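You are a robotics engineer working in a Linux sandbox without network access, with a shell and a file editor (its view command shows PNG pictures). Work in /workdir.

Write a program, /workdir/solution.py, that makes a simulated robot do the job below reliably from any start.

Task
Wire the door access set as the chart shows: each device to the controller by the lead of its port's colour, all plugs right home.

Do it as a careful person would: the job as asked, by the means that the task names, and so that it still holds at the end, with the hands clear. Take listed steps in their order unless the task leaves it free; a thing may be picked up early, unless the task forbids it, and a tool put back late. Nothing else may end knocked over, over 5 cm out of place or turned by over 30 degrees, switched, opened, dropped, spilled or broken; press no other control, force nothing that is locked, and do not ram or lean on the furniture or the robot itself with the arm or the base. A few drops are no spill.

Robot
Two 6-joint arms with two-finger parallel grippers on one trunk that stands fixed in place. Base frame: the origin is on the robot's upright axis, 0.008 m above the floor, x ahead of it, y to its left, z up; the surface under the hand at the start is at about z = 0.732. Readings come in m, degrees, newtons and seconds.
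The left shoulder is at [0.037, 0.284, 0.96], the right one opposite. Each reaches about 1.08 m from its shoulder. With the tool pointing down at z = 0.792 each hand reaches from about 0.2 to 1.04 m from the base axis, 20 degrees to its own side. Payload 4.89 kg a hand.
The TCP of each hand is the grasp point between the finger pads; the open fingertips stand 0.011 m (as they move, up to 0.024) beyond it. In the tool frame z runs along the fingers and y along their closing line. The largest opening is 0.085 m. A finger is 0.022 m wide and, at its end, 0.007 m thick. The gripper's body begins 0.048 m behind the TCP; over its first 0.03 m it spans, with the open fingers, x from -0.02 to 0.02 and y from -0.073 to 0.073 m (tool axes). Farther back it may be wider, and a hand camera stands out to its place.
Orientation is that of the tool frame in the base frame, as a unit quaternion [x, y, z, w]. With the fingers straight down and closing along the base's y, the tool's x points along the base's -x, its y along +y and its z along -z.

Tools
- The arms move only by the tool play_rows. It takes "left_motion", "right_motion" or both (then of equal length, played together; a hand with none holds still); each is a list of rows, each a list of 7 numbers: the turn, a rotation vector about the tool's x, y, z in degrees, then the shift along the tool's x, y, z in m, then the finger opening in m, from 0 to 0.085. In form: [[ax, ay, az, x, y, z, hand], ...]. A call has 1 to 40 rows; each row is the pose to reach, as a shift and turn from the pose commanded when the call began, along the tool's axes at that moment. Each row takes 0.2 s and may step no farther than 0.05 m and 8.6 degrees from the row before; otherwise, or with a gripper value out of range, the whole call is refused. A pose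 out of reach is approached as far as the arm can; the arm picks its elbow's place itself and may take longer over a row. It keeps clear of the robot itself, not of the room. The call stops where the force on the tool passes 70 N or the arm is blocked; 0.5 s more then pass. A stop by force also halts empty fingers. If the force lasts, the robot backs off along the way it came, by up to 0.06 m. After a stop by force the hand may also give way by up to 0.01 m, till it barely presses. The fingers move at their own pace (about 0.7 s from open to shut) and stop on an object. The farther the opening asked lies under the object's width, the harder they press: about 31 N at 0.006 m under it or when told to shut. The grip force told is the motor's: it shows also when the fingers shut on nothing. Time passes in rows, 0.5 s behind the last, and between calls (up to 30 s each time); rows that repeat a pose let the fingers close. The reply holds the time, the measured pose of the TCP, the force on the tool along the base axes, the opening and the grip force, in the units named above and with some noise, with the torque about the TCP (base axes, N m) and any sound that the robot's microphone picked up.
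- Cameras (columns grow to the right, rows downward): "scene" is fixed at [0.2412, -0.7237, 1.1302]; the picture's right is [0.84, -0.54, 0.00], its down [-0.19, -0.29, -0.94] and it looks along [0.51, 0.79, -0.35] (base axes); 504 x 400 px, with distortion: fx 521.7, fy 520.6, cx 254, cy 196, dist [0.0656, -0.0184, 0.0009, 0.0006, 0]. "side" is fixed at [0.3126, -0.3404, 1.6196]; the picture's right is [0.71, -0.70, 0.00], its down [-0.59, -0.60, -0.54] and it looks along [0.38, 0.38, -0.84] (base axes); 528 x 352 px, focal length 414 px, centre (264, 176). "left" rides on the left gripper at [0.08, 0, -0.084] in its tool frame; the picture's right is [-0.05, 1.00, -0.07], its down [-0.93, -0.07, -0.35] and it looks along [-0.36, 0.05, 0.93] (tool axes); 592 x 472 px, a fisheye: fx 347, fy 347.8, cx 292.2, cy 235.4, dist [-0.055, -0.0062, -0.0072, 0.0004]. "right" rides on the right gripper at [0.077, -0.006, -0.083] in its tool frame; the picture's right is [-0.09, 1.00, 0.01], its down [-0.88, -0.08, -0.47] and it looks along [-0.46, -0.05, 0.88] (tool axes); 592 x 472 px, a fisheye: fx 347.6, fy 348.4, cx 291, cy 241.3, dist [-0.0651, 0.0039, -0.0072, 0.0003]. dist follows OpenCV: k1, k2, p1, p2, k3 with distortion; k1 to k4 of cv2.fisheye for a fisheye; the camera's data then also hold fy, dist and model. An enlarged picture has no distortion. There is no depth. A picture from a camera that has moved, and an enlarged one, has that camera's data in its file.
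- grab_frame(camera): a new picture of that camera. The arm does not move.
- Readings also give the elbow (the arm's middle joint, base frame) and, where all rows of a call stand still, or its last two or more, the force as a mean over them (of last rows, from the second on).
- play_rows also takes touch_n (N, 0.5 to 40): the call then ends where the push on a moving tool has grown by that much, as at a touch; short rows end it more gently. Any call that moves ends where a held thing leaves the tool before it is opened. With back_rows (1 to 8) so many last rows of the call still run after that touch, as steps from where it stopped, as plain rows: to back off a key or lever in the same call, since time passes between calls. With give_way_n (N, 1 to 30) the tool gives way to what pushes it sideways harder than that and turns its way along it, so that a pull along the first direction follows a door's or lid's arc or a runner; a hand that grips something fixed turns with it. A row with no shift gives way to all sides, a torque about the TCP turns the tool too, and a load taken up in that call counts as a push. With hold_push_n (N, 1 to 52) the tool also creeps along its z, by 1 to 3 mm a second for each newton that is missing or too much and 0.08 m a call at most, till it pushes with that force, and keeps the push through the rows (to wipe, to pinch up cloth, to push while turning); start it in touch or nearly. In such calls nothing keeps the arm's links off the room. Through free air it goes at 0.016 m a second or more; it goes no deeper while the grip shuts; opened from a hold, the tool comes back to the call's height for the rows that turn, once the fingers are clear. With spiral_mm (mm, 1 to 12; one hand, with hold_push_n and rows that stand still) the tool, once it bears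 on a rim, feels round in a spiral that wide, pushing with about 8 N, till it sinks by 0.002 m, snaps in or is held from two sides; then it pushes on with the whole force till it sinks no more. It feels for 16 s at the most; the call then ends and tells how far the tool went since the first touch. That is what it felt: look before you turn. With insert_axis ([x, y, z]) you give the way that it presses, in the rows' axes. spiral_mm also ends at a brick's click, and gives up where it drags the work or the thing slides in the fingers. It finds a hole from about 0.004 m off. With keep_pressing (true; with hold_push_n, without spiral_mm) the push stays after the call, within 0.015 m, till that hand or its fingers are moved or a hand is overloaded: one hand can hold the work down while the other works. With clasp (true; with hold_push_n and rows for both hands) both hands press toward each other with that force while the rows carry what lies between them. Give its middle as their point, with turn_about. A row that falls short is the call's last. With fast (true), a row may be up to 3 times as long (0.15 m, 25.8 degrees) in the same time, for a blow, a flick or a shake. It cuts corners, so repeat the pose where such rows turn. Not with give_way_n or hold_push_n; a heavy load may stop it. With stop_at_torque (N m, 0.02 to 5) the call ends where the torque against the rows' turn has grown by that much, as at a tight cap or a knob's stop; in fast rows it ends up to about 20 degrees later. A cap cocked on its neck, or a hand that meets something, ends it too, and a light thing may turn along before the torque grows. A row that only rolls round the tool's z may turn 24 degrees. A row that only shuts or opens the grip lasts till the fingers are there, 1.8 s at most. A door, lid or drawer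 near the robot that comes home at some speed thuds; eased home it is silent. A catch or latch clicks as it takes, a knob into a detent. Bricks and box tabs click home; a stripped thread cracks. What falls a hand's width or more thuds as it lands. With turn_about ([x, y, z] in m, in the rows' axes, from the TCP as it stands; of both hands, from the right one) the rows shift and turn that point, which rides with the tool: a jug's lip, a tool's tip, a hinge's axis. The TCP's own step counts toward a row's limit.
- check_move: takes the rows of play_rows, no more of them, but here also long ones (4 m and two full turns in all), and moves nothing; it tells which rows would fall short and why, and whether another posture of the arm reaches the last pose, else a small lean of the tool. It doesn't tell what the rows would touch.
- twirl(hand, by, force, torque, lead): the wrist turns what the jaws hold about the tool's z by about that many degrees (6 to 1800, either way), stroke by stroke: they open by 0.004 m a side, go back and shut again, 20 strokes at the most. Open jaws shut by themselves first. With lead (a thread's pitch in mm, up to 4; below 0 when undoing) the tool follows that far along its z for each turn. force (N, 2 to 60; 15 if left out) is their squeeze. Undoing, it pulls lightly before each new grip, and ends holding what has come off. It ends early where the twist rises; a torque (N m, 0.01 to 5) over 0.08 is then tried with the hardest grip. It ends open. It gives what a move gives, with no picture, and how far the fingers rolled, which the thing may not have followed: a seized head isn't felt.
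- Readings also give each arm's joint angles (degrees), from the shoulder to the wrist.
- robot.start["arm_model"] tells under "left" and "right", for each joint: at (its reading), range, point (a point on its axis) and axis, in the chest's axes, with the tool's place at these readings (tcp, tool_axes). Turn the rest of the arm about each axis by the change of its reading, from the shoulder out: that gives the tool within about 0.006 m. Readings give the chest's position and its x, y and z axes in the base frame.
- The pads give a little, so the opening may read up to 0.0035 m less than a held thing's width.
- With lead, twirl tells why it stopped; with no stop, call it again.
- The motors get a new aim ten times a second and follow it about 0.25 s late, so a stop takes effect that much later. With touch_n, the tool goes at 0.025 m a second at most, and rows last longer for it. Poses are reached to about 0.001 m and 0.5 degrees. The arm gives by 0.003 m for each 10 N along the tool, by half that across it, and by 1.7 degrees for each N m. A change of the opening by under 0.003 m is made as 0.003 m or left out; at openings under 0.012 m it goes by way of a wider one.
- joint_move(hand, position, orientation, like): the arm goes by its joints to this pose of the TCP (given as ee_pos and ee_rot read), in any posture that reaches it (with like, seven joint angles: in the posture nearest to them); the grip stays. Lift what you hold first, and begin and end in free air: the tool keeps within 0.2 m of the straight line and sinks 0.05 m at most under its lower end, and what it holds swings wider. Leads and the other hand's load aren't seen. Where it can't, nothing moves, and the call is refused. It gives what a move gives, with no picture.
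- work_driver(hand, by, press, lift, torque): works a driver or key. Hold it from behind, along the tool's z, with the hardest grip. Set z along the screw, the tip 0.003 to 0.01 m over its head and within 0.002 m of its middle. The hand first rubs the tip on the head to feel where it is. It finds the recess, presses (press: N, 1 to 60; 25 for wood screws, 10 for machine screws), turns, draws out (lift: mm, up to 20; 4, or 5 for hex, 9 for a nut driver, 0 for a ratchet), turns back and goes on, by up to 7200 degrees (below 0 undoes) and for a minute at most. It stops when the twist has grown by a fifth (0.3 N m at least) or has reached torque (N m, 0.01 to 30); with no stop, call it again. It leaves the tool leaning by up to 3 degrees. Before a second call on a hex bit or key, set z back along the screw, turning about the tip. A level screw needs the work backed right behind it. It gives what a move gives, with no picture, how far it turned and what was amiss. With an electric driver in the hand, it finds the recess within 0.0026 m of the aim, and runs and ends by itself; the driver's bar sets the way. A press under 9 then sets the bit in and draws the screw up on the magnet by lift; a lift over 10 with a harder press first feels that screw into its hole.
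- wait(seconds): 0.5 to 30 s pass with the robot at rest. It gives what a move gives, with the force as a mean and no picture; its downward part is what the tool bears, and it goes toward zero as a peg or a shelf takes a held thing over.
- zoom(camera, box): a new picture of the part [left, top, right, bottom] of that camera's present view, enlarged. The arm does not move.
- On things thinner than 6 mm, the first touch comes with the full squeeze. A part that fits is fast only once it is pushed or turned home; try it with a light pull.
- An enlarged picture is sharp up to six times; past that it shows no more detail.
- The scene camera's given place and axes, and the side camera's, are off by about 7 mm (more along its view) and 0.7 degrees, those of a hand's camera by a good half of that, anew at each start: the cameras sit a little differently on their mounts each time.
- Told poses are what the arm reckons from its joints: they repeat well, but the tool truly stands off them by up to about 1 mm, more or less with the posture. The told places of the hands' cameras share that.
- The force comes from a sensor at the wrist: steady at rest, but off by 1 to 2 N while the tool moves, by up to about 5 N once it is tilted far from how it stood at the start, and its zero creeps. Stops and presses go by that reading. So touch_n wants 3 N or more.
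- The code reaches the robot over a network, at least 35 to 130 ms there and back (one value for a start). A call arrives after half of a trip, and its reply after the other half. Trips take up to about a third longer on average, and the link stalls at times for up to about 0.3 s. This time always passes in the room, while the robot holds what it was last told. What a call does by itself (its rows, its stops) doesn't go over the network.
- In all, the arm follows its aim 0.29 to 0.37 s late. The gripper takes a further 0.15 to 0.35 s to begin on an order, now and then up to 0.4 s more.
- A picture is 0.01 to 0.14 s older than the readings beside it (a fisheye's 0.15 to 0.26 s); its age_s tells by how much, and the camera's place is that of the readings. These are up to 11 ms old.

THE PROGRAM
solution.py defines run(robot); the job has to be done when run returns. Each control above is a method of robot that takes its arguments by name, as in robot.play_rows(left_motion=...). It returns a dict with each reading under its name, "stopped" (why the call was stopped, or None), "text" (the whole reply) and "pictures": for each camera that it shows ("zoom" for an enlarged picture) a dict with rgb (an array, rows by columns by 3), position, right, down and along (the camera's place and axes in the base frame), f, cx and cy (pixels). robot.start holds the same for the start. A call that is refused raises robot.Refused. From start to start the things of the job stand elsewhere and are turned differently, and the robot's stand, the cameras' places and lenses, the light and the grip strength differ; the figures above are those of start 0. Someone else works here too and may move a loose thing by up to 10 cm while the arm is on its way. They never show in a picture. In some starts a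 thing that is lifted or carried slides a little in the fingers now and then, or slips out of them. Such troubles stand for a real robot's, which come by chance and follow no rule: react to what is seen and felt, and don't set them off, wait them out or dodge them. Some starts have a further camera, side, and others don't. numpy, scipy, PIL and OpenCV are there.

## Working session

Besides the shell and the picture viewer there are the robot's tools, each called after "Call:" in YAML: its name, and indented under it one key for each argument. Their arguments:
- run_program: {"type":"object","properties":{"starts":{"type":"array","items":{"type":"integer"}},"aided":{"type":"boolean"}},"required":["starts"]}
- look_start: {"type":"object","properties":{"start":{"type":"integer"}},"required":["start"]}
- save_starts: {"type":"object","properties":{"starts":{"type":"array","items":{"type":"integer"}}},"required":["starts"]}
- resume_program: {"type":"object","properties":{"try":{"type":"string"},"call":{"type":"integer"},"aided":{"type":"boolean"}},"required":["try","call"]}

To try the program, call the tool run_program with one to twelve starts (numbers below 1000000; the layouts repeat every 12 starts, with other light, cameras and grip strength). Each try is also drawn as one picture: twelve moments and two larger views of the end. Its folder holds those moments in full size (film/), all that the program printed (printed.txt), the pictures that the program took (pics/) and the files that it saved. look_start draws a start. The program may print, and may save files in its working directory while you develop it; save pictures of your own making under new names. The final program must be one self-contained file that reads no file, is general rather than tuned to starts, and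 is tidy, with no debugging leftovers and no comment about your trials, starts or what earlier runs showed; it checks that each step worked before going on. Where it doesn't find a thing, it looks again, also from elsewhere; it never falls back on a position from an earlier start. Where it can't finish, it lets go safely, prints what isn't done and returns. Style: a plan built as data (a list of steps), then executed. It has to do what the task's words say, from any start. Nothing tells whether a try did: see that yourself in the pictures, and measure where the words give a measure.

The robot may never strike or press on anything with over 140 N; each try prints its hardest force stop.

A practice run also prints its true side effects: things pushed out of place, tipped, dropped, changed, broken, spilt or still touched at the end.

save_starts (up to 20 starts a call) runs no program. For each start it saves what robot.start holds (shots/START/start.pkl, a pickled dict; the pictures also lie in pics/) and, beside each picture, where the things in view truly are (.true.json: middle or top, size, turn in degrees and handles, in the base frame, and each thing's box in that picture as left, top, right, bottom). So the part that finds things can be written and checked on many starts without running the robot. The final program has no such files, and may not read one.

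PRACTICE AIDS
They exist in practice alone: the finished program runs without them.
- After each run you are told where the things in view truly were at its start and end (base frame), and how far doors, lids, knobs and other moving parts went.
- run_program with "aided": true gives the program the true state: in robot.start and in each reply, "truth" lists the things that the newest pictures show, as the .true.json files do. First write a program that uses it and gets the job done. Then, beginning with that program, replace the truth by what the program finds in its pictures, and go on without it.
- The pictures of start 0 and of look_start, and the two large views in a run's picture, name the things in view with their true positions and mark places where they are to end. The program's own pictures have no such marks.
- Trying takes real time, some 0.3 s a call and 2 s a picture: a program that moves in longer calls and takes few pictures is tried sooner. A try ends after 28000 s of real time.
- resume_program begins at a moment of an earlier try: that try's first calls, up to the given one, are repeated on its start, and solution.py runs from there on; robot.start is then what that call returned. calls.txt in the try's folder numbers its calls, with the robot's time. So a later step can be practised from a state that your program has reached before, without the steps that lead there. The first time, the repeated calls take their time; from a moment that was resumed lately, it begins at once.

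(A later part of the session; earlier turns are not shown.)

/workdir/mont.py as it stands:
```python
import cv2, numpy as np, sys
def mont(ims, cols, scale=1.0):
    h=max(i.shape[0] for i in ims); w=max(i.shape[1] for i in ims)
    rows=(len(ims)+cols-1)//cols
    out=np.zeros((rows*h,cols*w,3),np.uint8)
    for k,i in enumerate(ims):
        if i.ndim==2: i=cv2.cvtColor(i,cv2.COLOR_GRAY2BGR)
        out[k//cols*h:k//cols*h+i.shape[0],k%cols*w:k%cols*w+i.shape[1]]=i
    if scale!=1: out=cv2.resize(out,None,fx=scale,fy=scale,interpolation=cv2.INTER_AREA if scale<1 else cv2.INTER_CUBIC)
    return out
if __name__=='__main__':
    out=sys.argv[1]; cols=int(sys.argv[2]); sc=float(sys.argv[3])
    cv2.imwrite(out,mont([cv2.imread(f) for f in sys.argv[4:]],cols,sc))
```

View /workdir/v/end15_0.png

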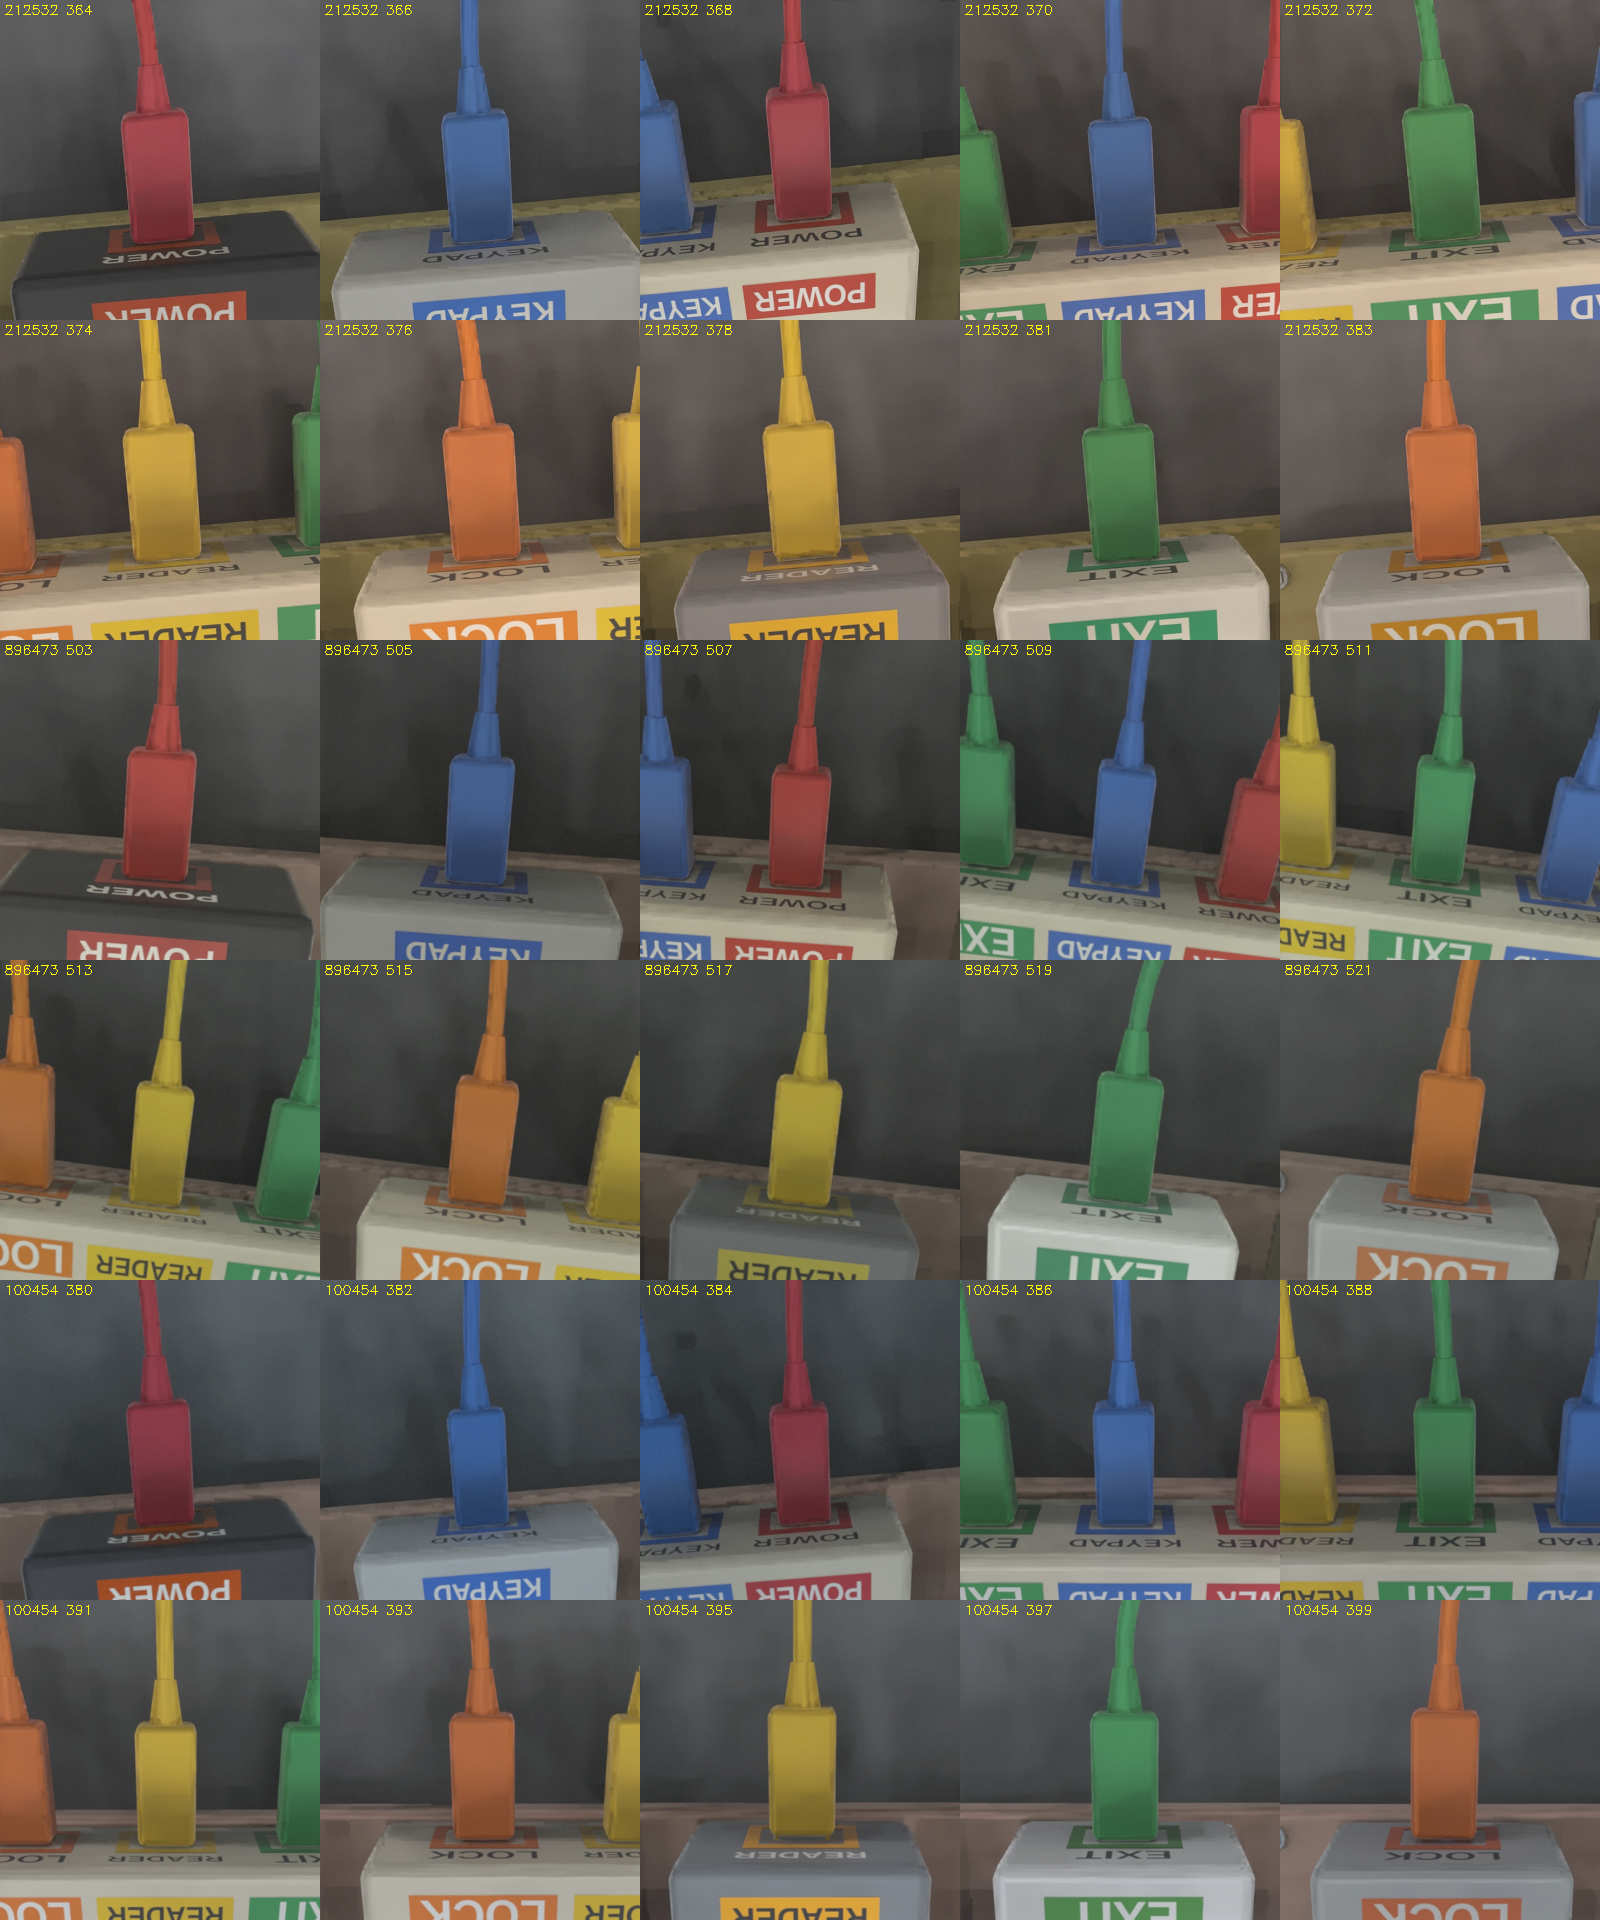

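View /workdir/v/end15_1.png

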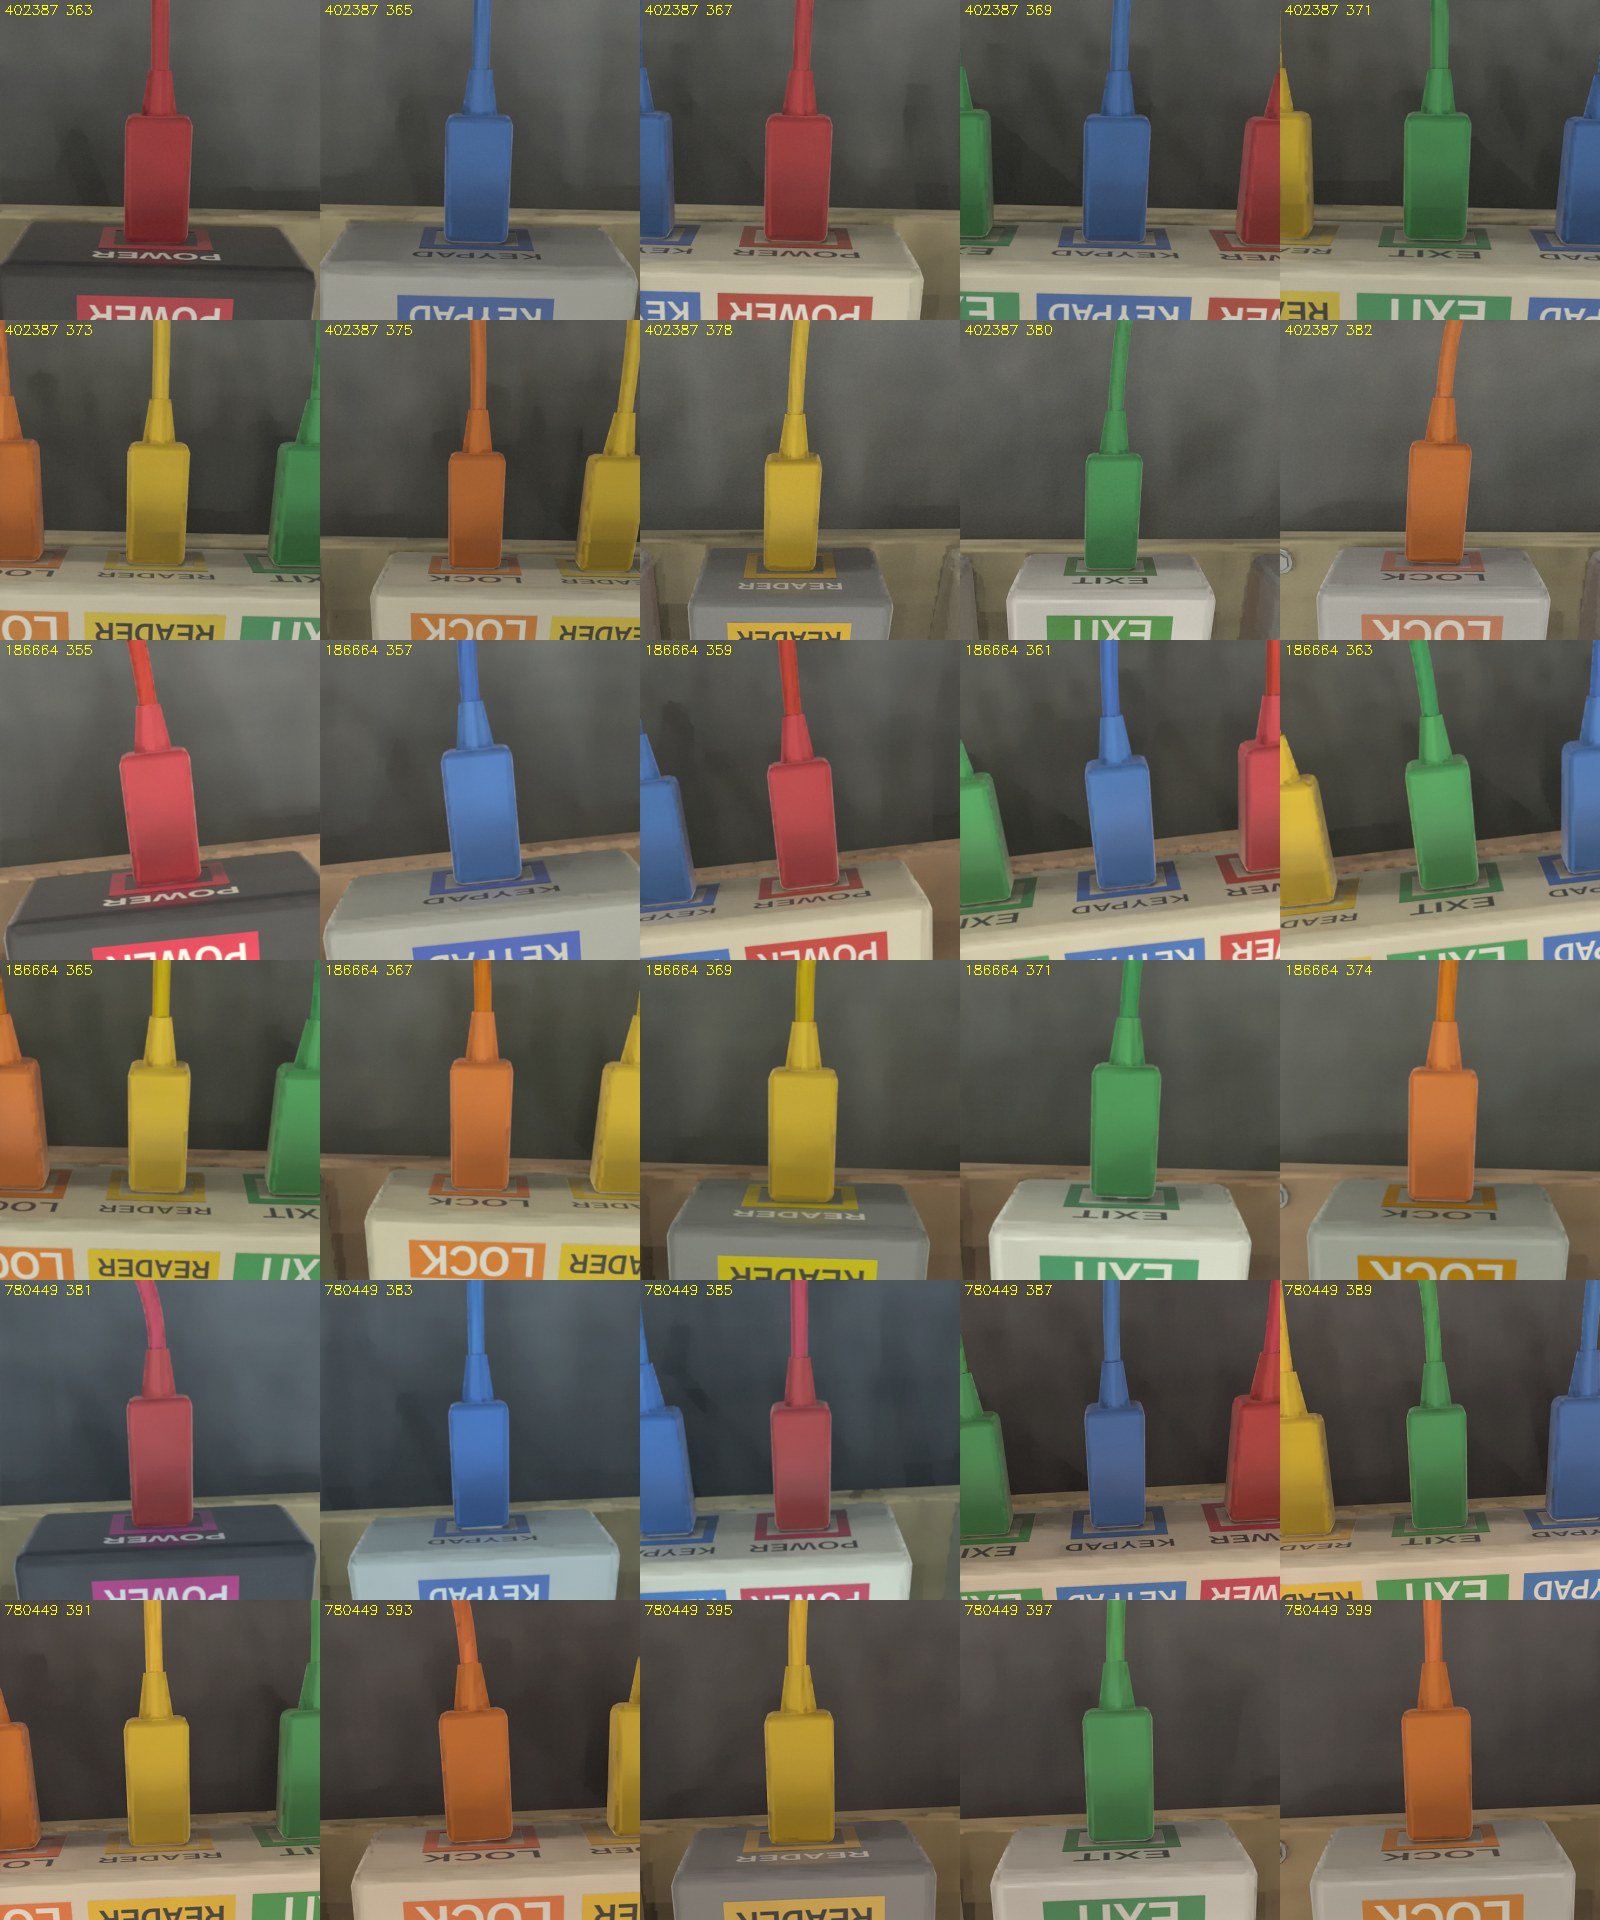

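View /workdir/v/end15_2.png

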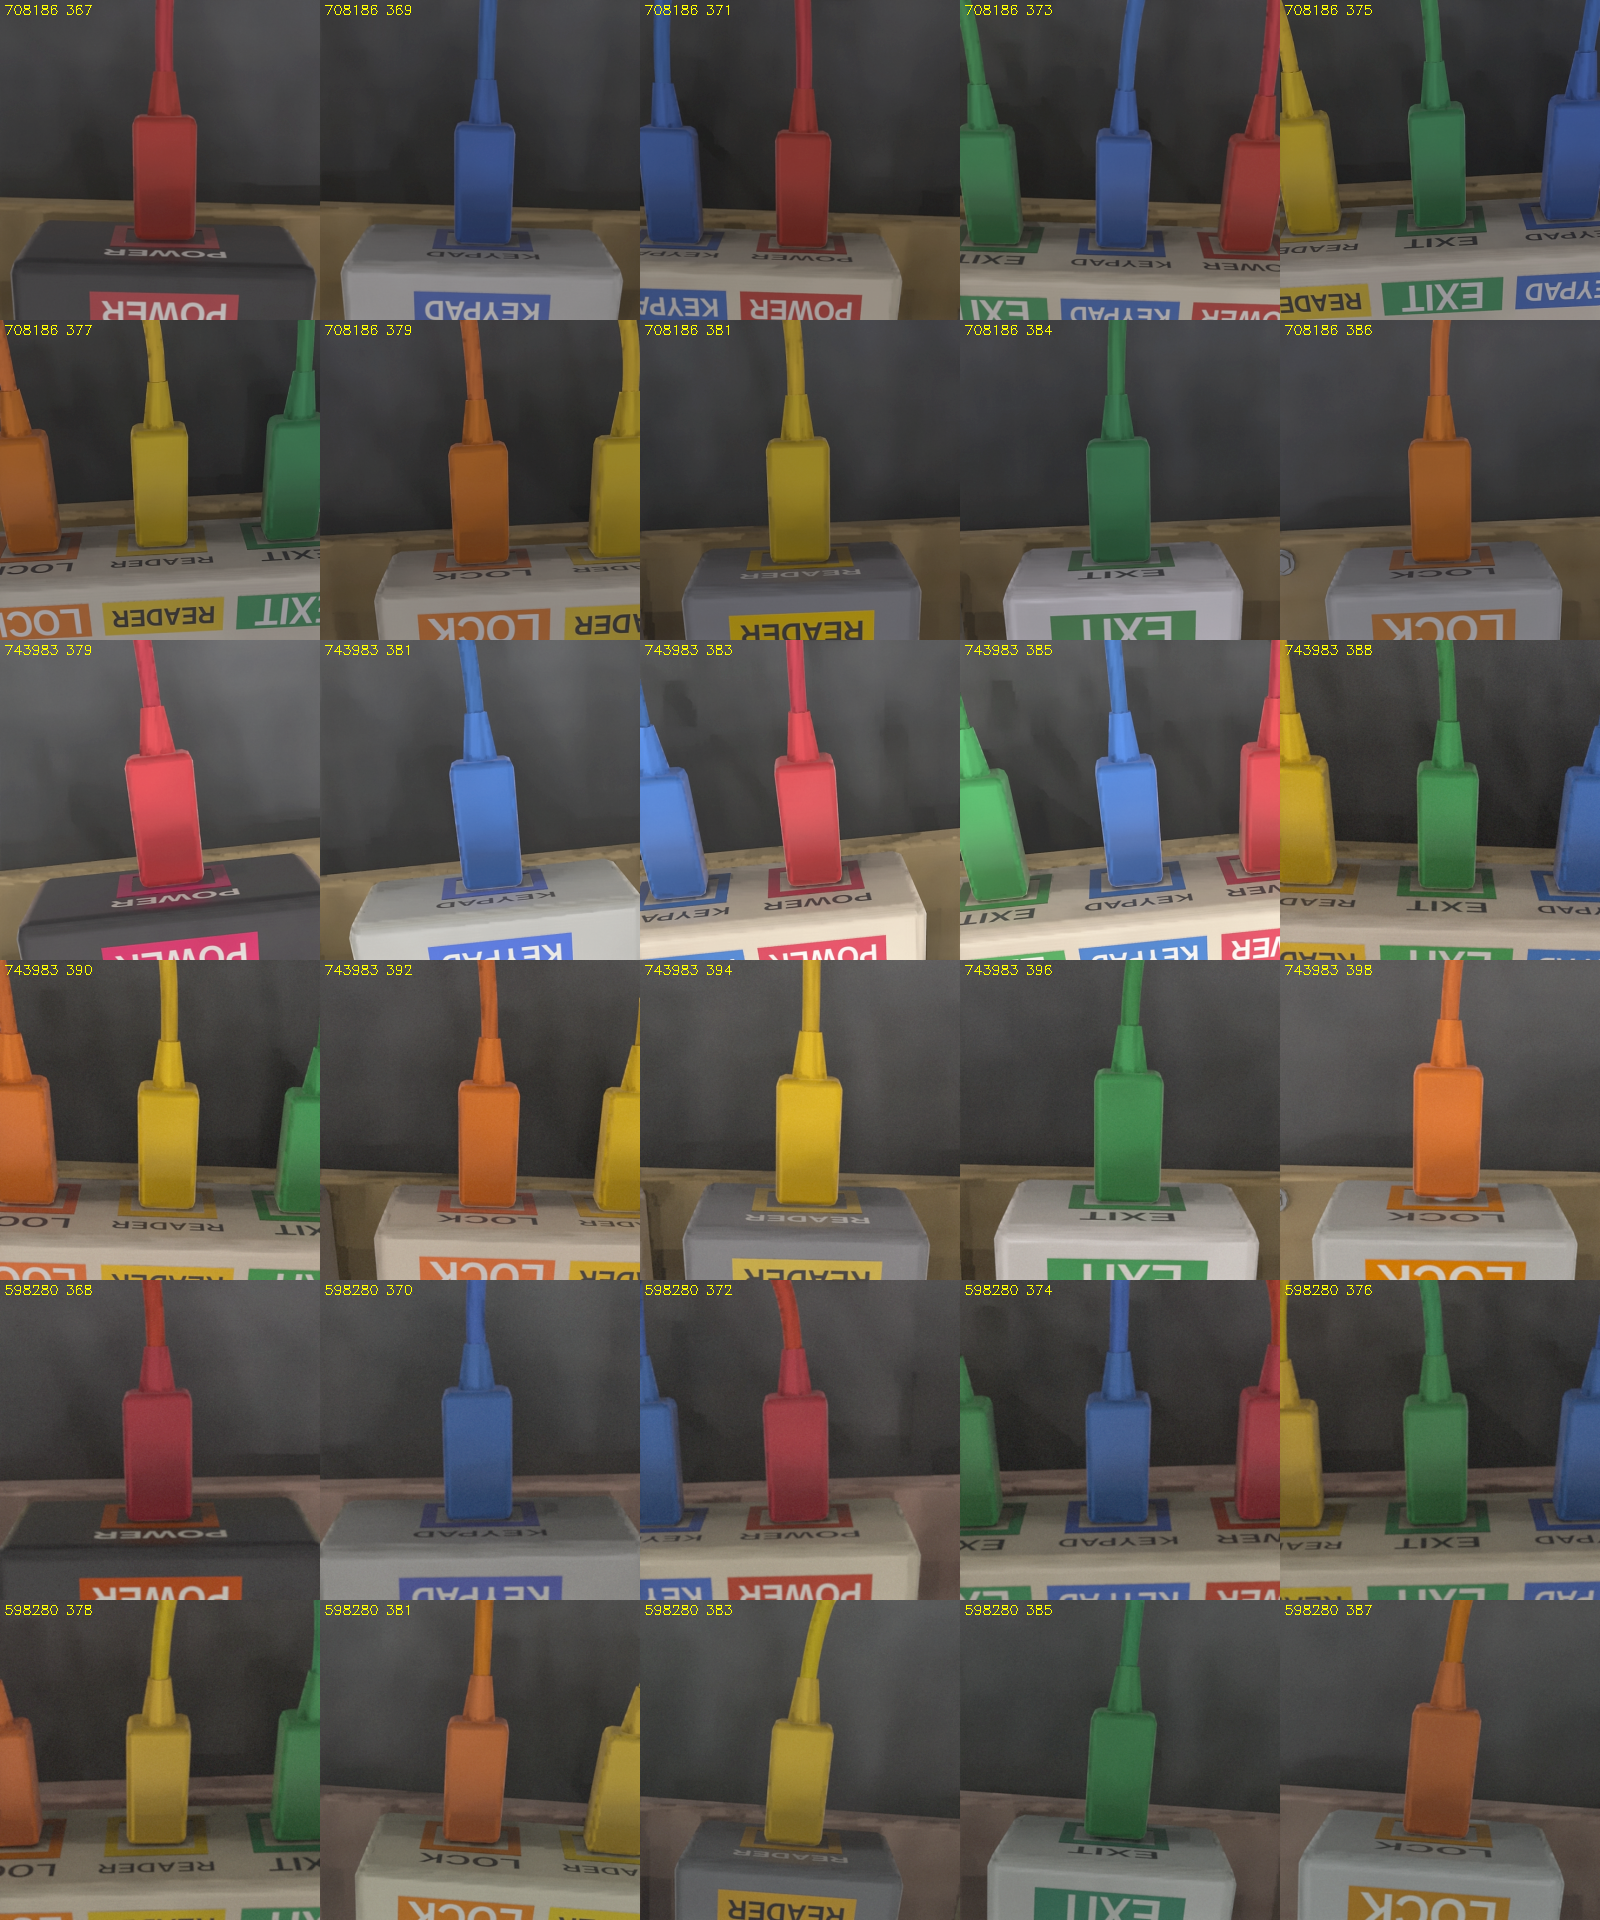

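View /workdir/v/end15_3.png

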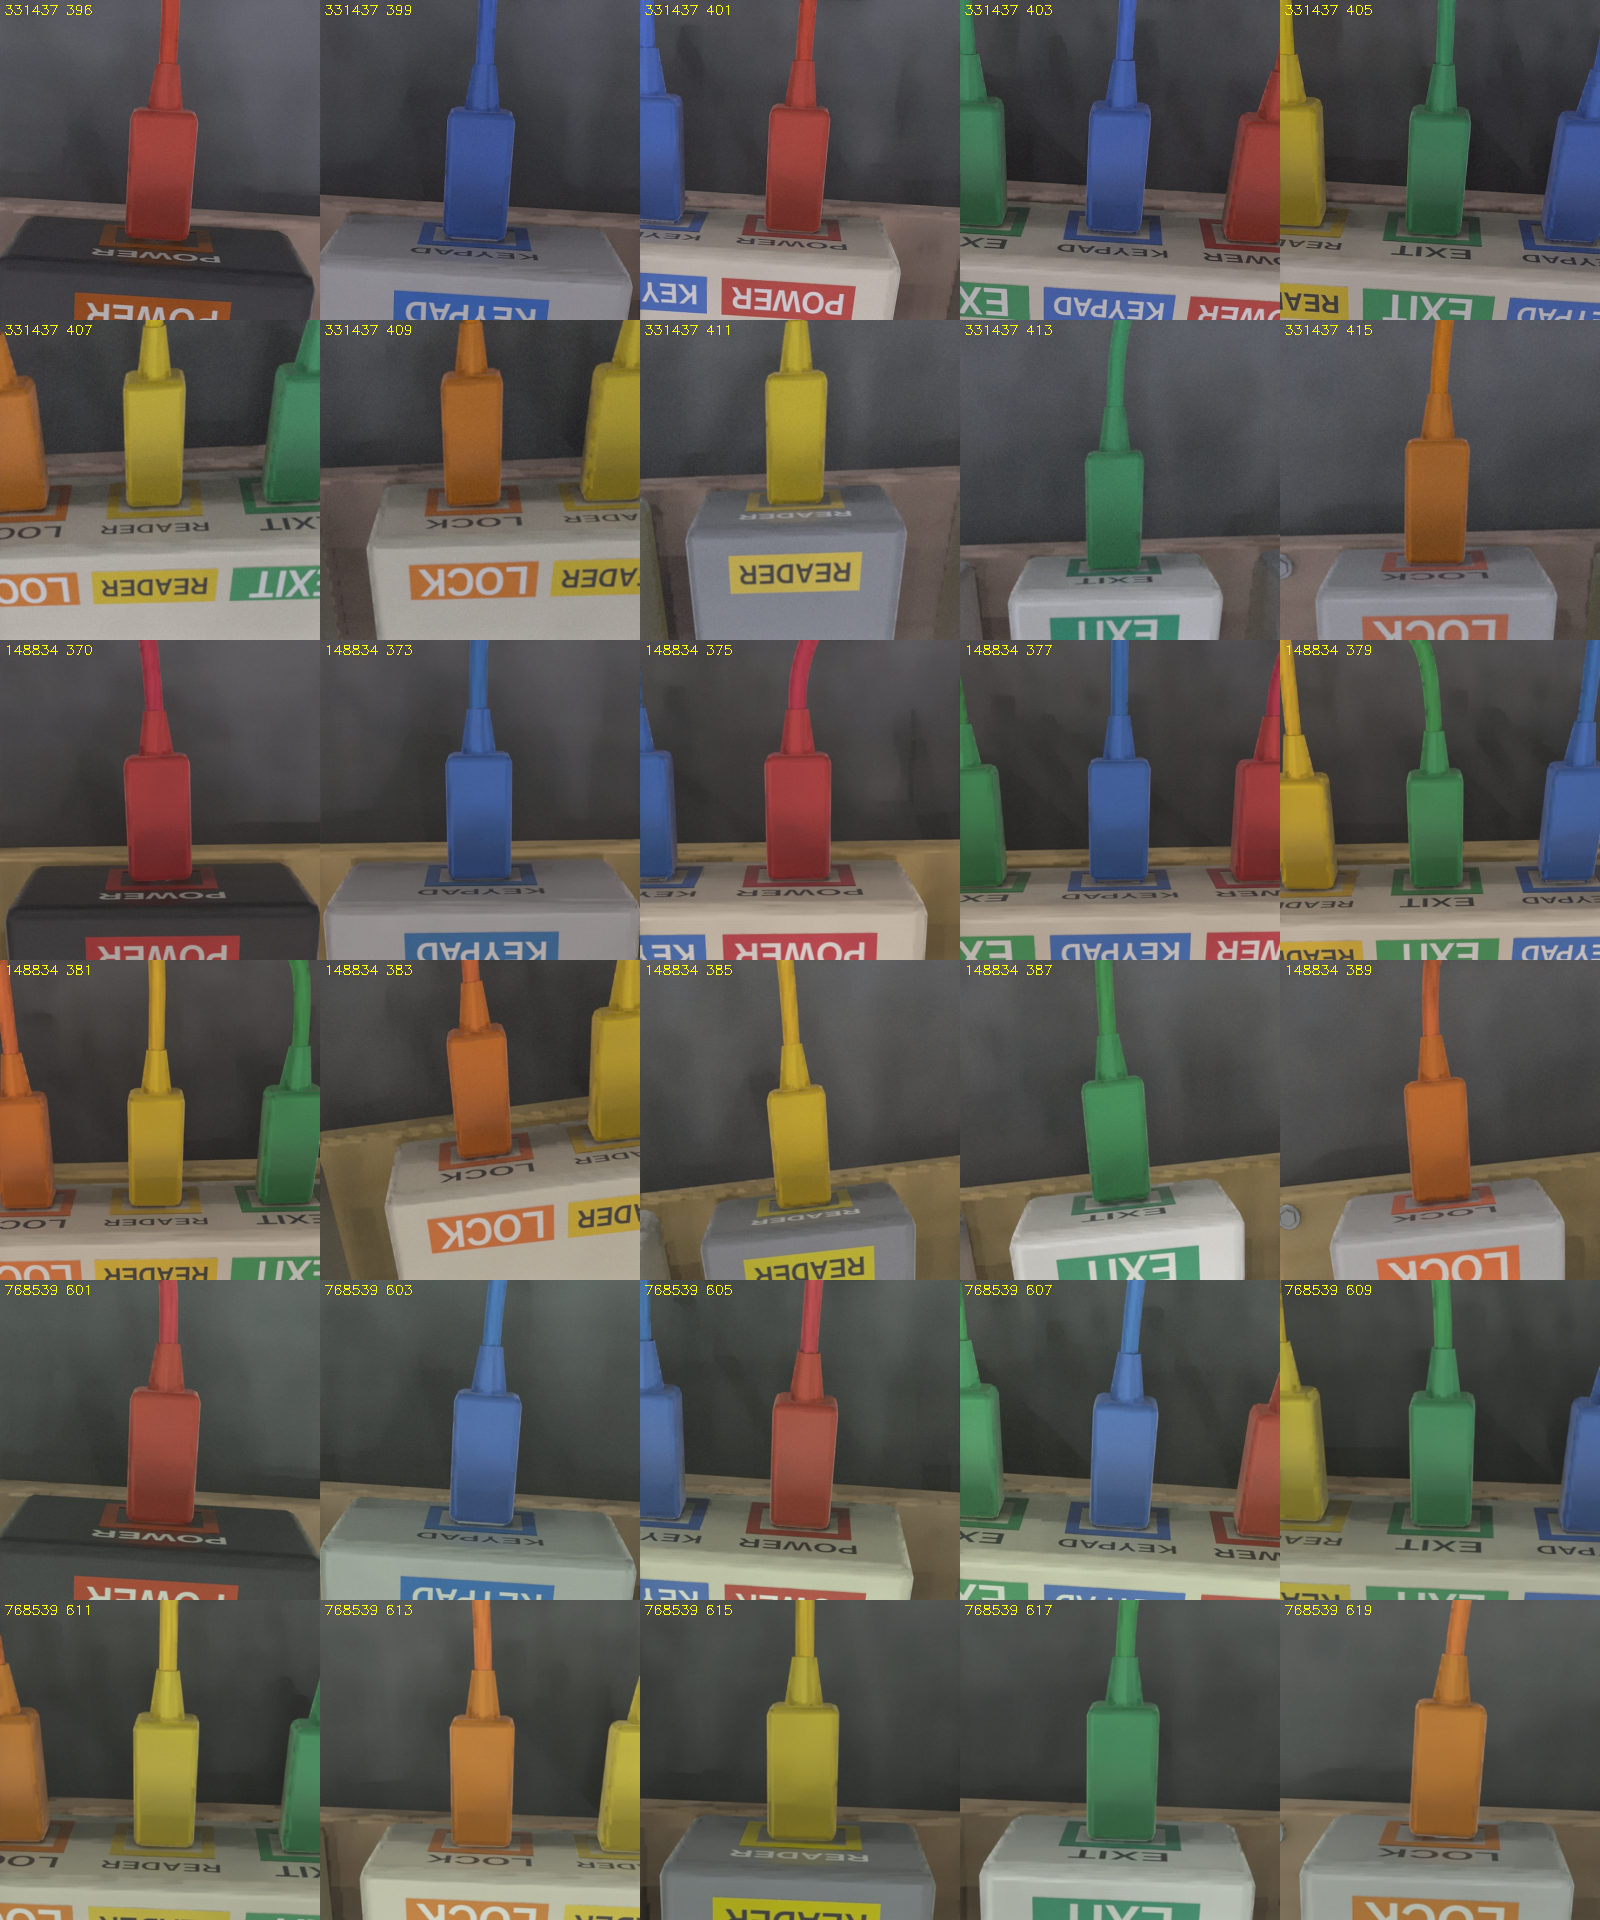

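```bash
cd /workdir && cat > chk15b.py <<'E'
import numpy as np, cv2
from mont import mont
E={
212532:"b .844 .094 b .84 -.033 r .845 .187 r .84 .006 y .837 -.112 y .833 -.229 o .834 -.151 o .827 -.379 g .839 -.073 g .831 -.305",
896473:"b .851 .122 b .86 -.005 r .843 .215 r .856 .033 y .866 -.083 y .874 -.201 o .866 -.121 o .883 -.35 g .863 -.044 g .88 -.275",
100454:"b .882 .102 b .876 -.027 r .884 .195 r .876 .012 y .873 -.103 y .867 -.221 o .869 -.142 o .859 -.371 g .875 -.065 g .865 -.297",
402387:"b .847 .306 b .854 .178 r .841 .399 r .85 .216 y .858 .101 y .864 -.018 o .858 .062 o .87 -.167 g .856 .139 g .868 -.092",
186664:"b .868 .173 b .868 .046 r .867 .266 r .866 .085 y .868 -.033 y .867 -.15 o .866 -.072 o .865 -.3 g .868 .006 g .866 -.225",
780449:"b .867 .092 b .864 -.035 r .868 .185 r .863 .005 y .862 -.115 y .86 -.232 o .859 -.155 o .854 -.382 g .864 -.075 g .858 -.307",
708186:"b .875 .16 b .863 .031 r .881 .252 r .865 .069 y .856 -.043 y .846 -.162 o .851 -.081 o .83 -.312 g .86 -.006 g .839 -.237",
743983:"b .868 .149 b .867 .021 r .866 .242 r .866 .061 y .867 -.058 y .866 -.175 o .865 -.097 o .863 -.325 g .868 -.018 g .867 -.25",
598280:"b .878 .211 b .879 .083 r .876 .304 r .877 .12 y .879 .007 y .879 -.112 o .877 -.032 o .877 -.262 g .879 .044 g .879 -.187",
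331437:"b .86 .197 b .867 .069 r .853 .29 r .864 .108 y .872 -.008 y .879 -.126 o .872 -.047 o .885 -.275 g .87 .031 g .883 -.201",
148834:"b .847 .209 b .856 .081 r .838 .302 r .852 .119 y .862 .005 y .871 -.113 o .864 -.033 o .88 -.263 g .86 .043 g .877 -.188",
768539:"b .867 .154 b .867 .027 r .866 .247 r .865 .066 y .867 -.052 y .866 -.17 o .865 -.093 o .863 -.319 g .867 -.013 g .866 -.245"}
T=dict(r=.0095,o=.0095,y=.013,g=.014,b=.013)
for s,t in E.items():
    w=t.split(); P=sorted([(float(w[i+2]),float(w[i+1])-T[w[i]]/2,w[i]) for i in range(0,30,3)],reverse=True)
    y=np.array([p[0] for p in P]);x=np.array([p[1] for p in P])
    r=x-np.polyval(np.polyfit(y,x,1),y)
    print(s,''.join(p[2] for p in P),np.round(r*1000,1))
ims=[]
for f in ['743983/pics/398','743983/pics/392','768539/pics/619','186664/pics/374','100454/pics/399','402387/pics/382']:
    i=cv2.imread(f'runs/015_start{f}_zoom.png'); h,w=i.shape[:2]
    c=i[int(h*.6):int(h*.88),int(w*.28):int(w*.72)]
    c=cv2.resize(c,(640,int(640*c.shape[0]/c.shape[1])),interpolation=cv2.INTER_CUBIC)
    cv2.putText(c,f,(4,16),0,0.6,(0,255,255),1); ims.append(c)
cv2.imwrite('v/a.png',mont(ims,2))
E
python3 chk15b.py; grep -n "gap\|GAP\|snap" solution.py
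```

```text
212532 rbrbgyoygo [-0.3  0.   0.7  0.2  0.  -0.2 -0.1 -0.3 -0.3  0.4]
896473 rbrbgyoygo [ 0.2 -0.1  0.3 -0.1 -0.4  0.3 -0.6 -0.   0.2  0.2]
100454 rbrbgyoygo [-0.2  0.2 -0.  -0.1  0.1  0.3 -0.2 -0.5  0.4 -0.1]
402387 rbrbgyoygo [ 0.3 -0.2 -0.1  0.2 -0.3  0.2 -0.   0.1 -0.2  0.2]
186664 rbrbgyoygo [ 0.  -0.3 -0.2  0.2 -0.1  0.6  0.5  0.1 -1.1  0.4]
780449 rbrbgyoygo [ 0.4 -0.2 -0.3 -0.1  0.4 -0.2 -0.5  0.6 -0.1 -0. ]
708186 rbrbgyoygo [-0.3  0.3  0.3 -0.  -0.1 -0.3 -0.1  0.5 -0.2 -0.1]
743983 rbrbgyoygo [-0.6  0.1  0.3 -0.2  0.5  0.2  0.1 -0.3  0.6 -0.8]
598280 rbrbgyoygo [-0.4 -0.3  0.3  0.5 -0.1  0.4  0.1  0.2 -0.4 -0.3]
331437 rbrbgyoygo [-0.1 -0.1  0.6 -0.4 -0.1  0.2 -0.2  0.5 -0.2 -0.2]
148834 rbrbgyoygo [-0.2  0.1  0.1 -0.5  0.2 -0.1  0.8  0.1 -0.  -0.4]
768539 rbrbgyoygo [-0.1 -0.4 -0.2  0.2 -0.1  0.6  0.5  0.1 -0.1 -0.5]
4:again in the fingers and pushed in until it snaps home; at the end every port is looked at once more.
885:        gaps = sum(cv2.dilate(np.uint8(labels == piece), disc(0.008 / self.step)) for piece in pieces) > 1
886:        spots = {name: ndimage.label(ndimage.binary_dilation(gaps & mask, iterations=3))[0]
979:    gaps, cant = (0.0018, 0.003, 0.005), 0.3 * np.sign(plug.cant) * (abs(plug.cant) > 0.4)
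982:             for back in (0.0, 0.002, 0.005, 0.008, 0.011) for left in gaps for right in gaps]
1024:STAND_OFF = 0.021           # gap between a plug's body and its port before it is pushed in
1201:        fits = [fit_plug(shots, Plug(port.colour, seat.nudged([-gap, 0, 0, roll, 0, 0])),
1204:                for gap in (0.0, 0.004, 0.008) for roll in (0.0, np.pi / 4, np.pi / 2)]
1464:    def before_port(self, move, gap, height=0.0):
1466:        return self.board.seat(move.port).nudged([-gap, 0.0, height, 0, 0, 0])
1505:        """Pushes along the port's axis in short steps until the plug snaps home, bears on the rim or sticks.
1507:        Gives the gap that is then left between the plug's body and the device.
1514:        travel = force = gap = 0.0
1518:            force, gap = (unloaded - arm.force) @ axis, (home.at - arm.pose.at) @ axis
1521:            if arm.heard("snap") and gap < 0.005:
1523:            limit = MOST_PUSH if gap < TIP_LENGTH[port.colour] * self.board.scale - 0.003 else 16.0
1524:            if stopped or force > limit or gap < 0.001 - self.finger_room(move):
1527:        return gap
1538:            gap = self.push(move)
1539:            in_mouth = tip - 0.004 < gap < tip - 0.0015
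1540:            if in_mouth or (attempt and gap > tip - 0.004):
1544:                port.filled = port.seated = arm.heard("snap")
1546:                gap = self.push(move)
1549:            arm.go(arm.aim.shifted((gap - STAND_OFF) * axis), step=0.002)
1550:            if gap < tip - 0.004:
1551:                raise Trouble("the plug did not snap home")
1552:            on_face = gap > tip - 0.0015
1553:            move.held = move.held.nudged([on_face * (gap - tip + 0.0005), 0, 0, 0, 0, 0])
```

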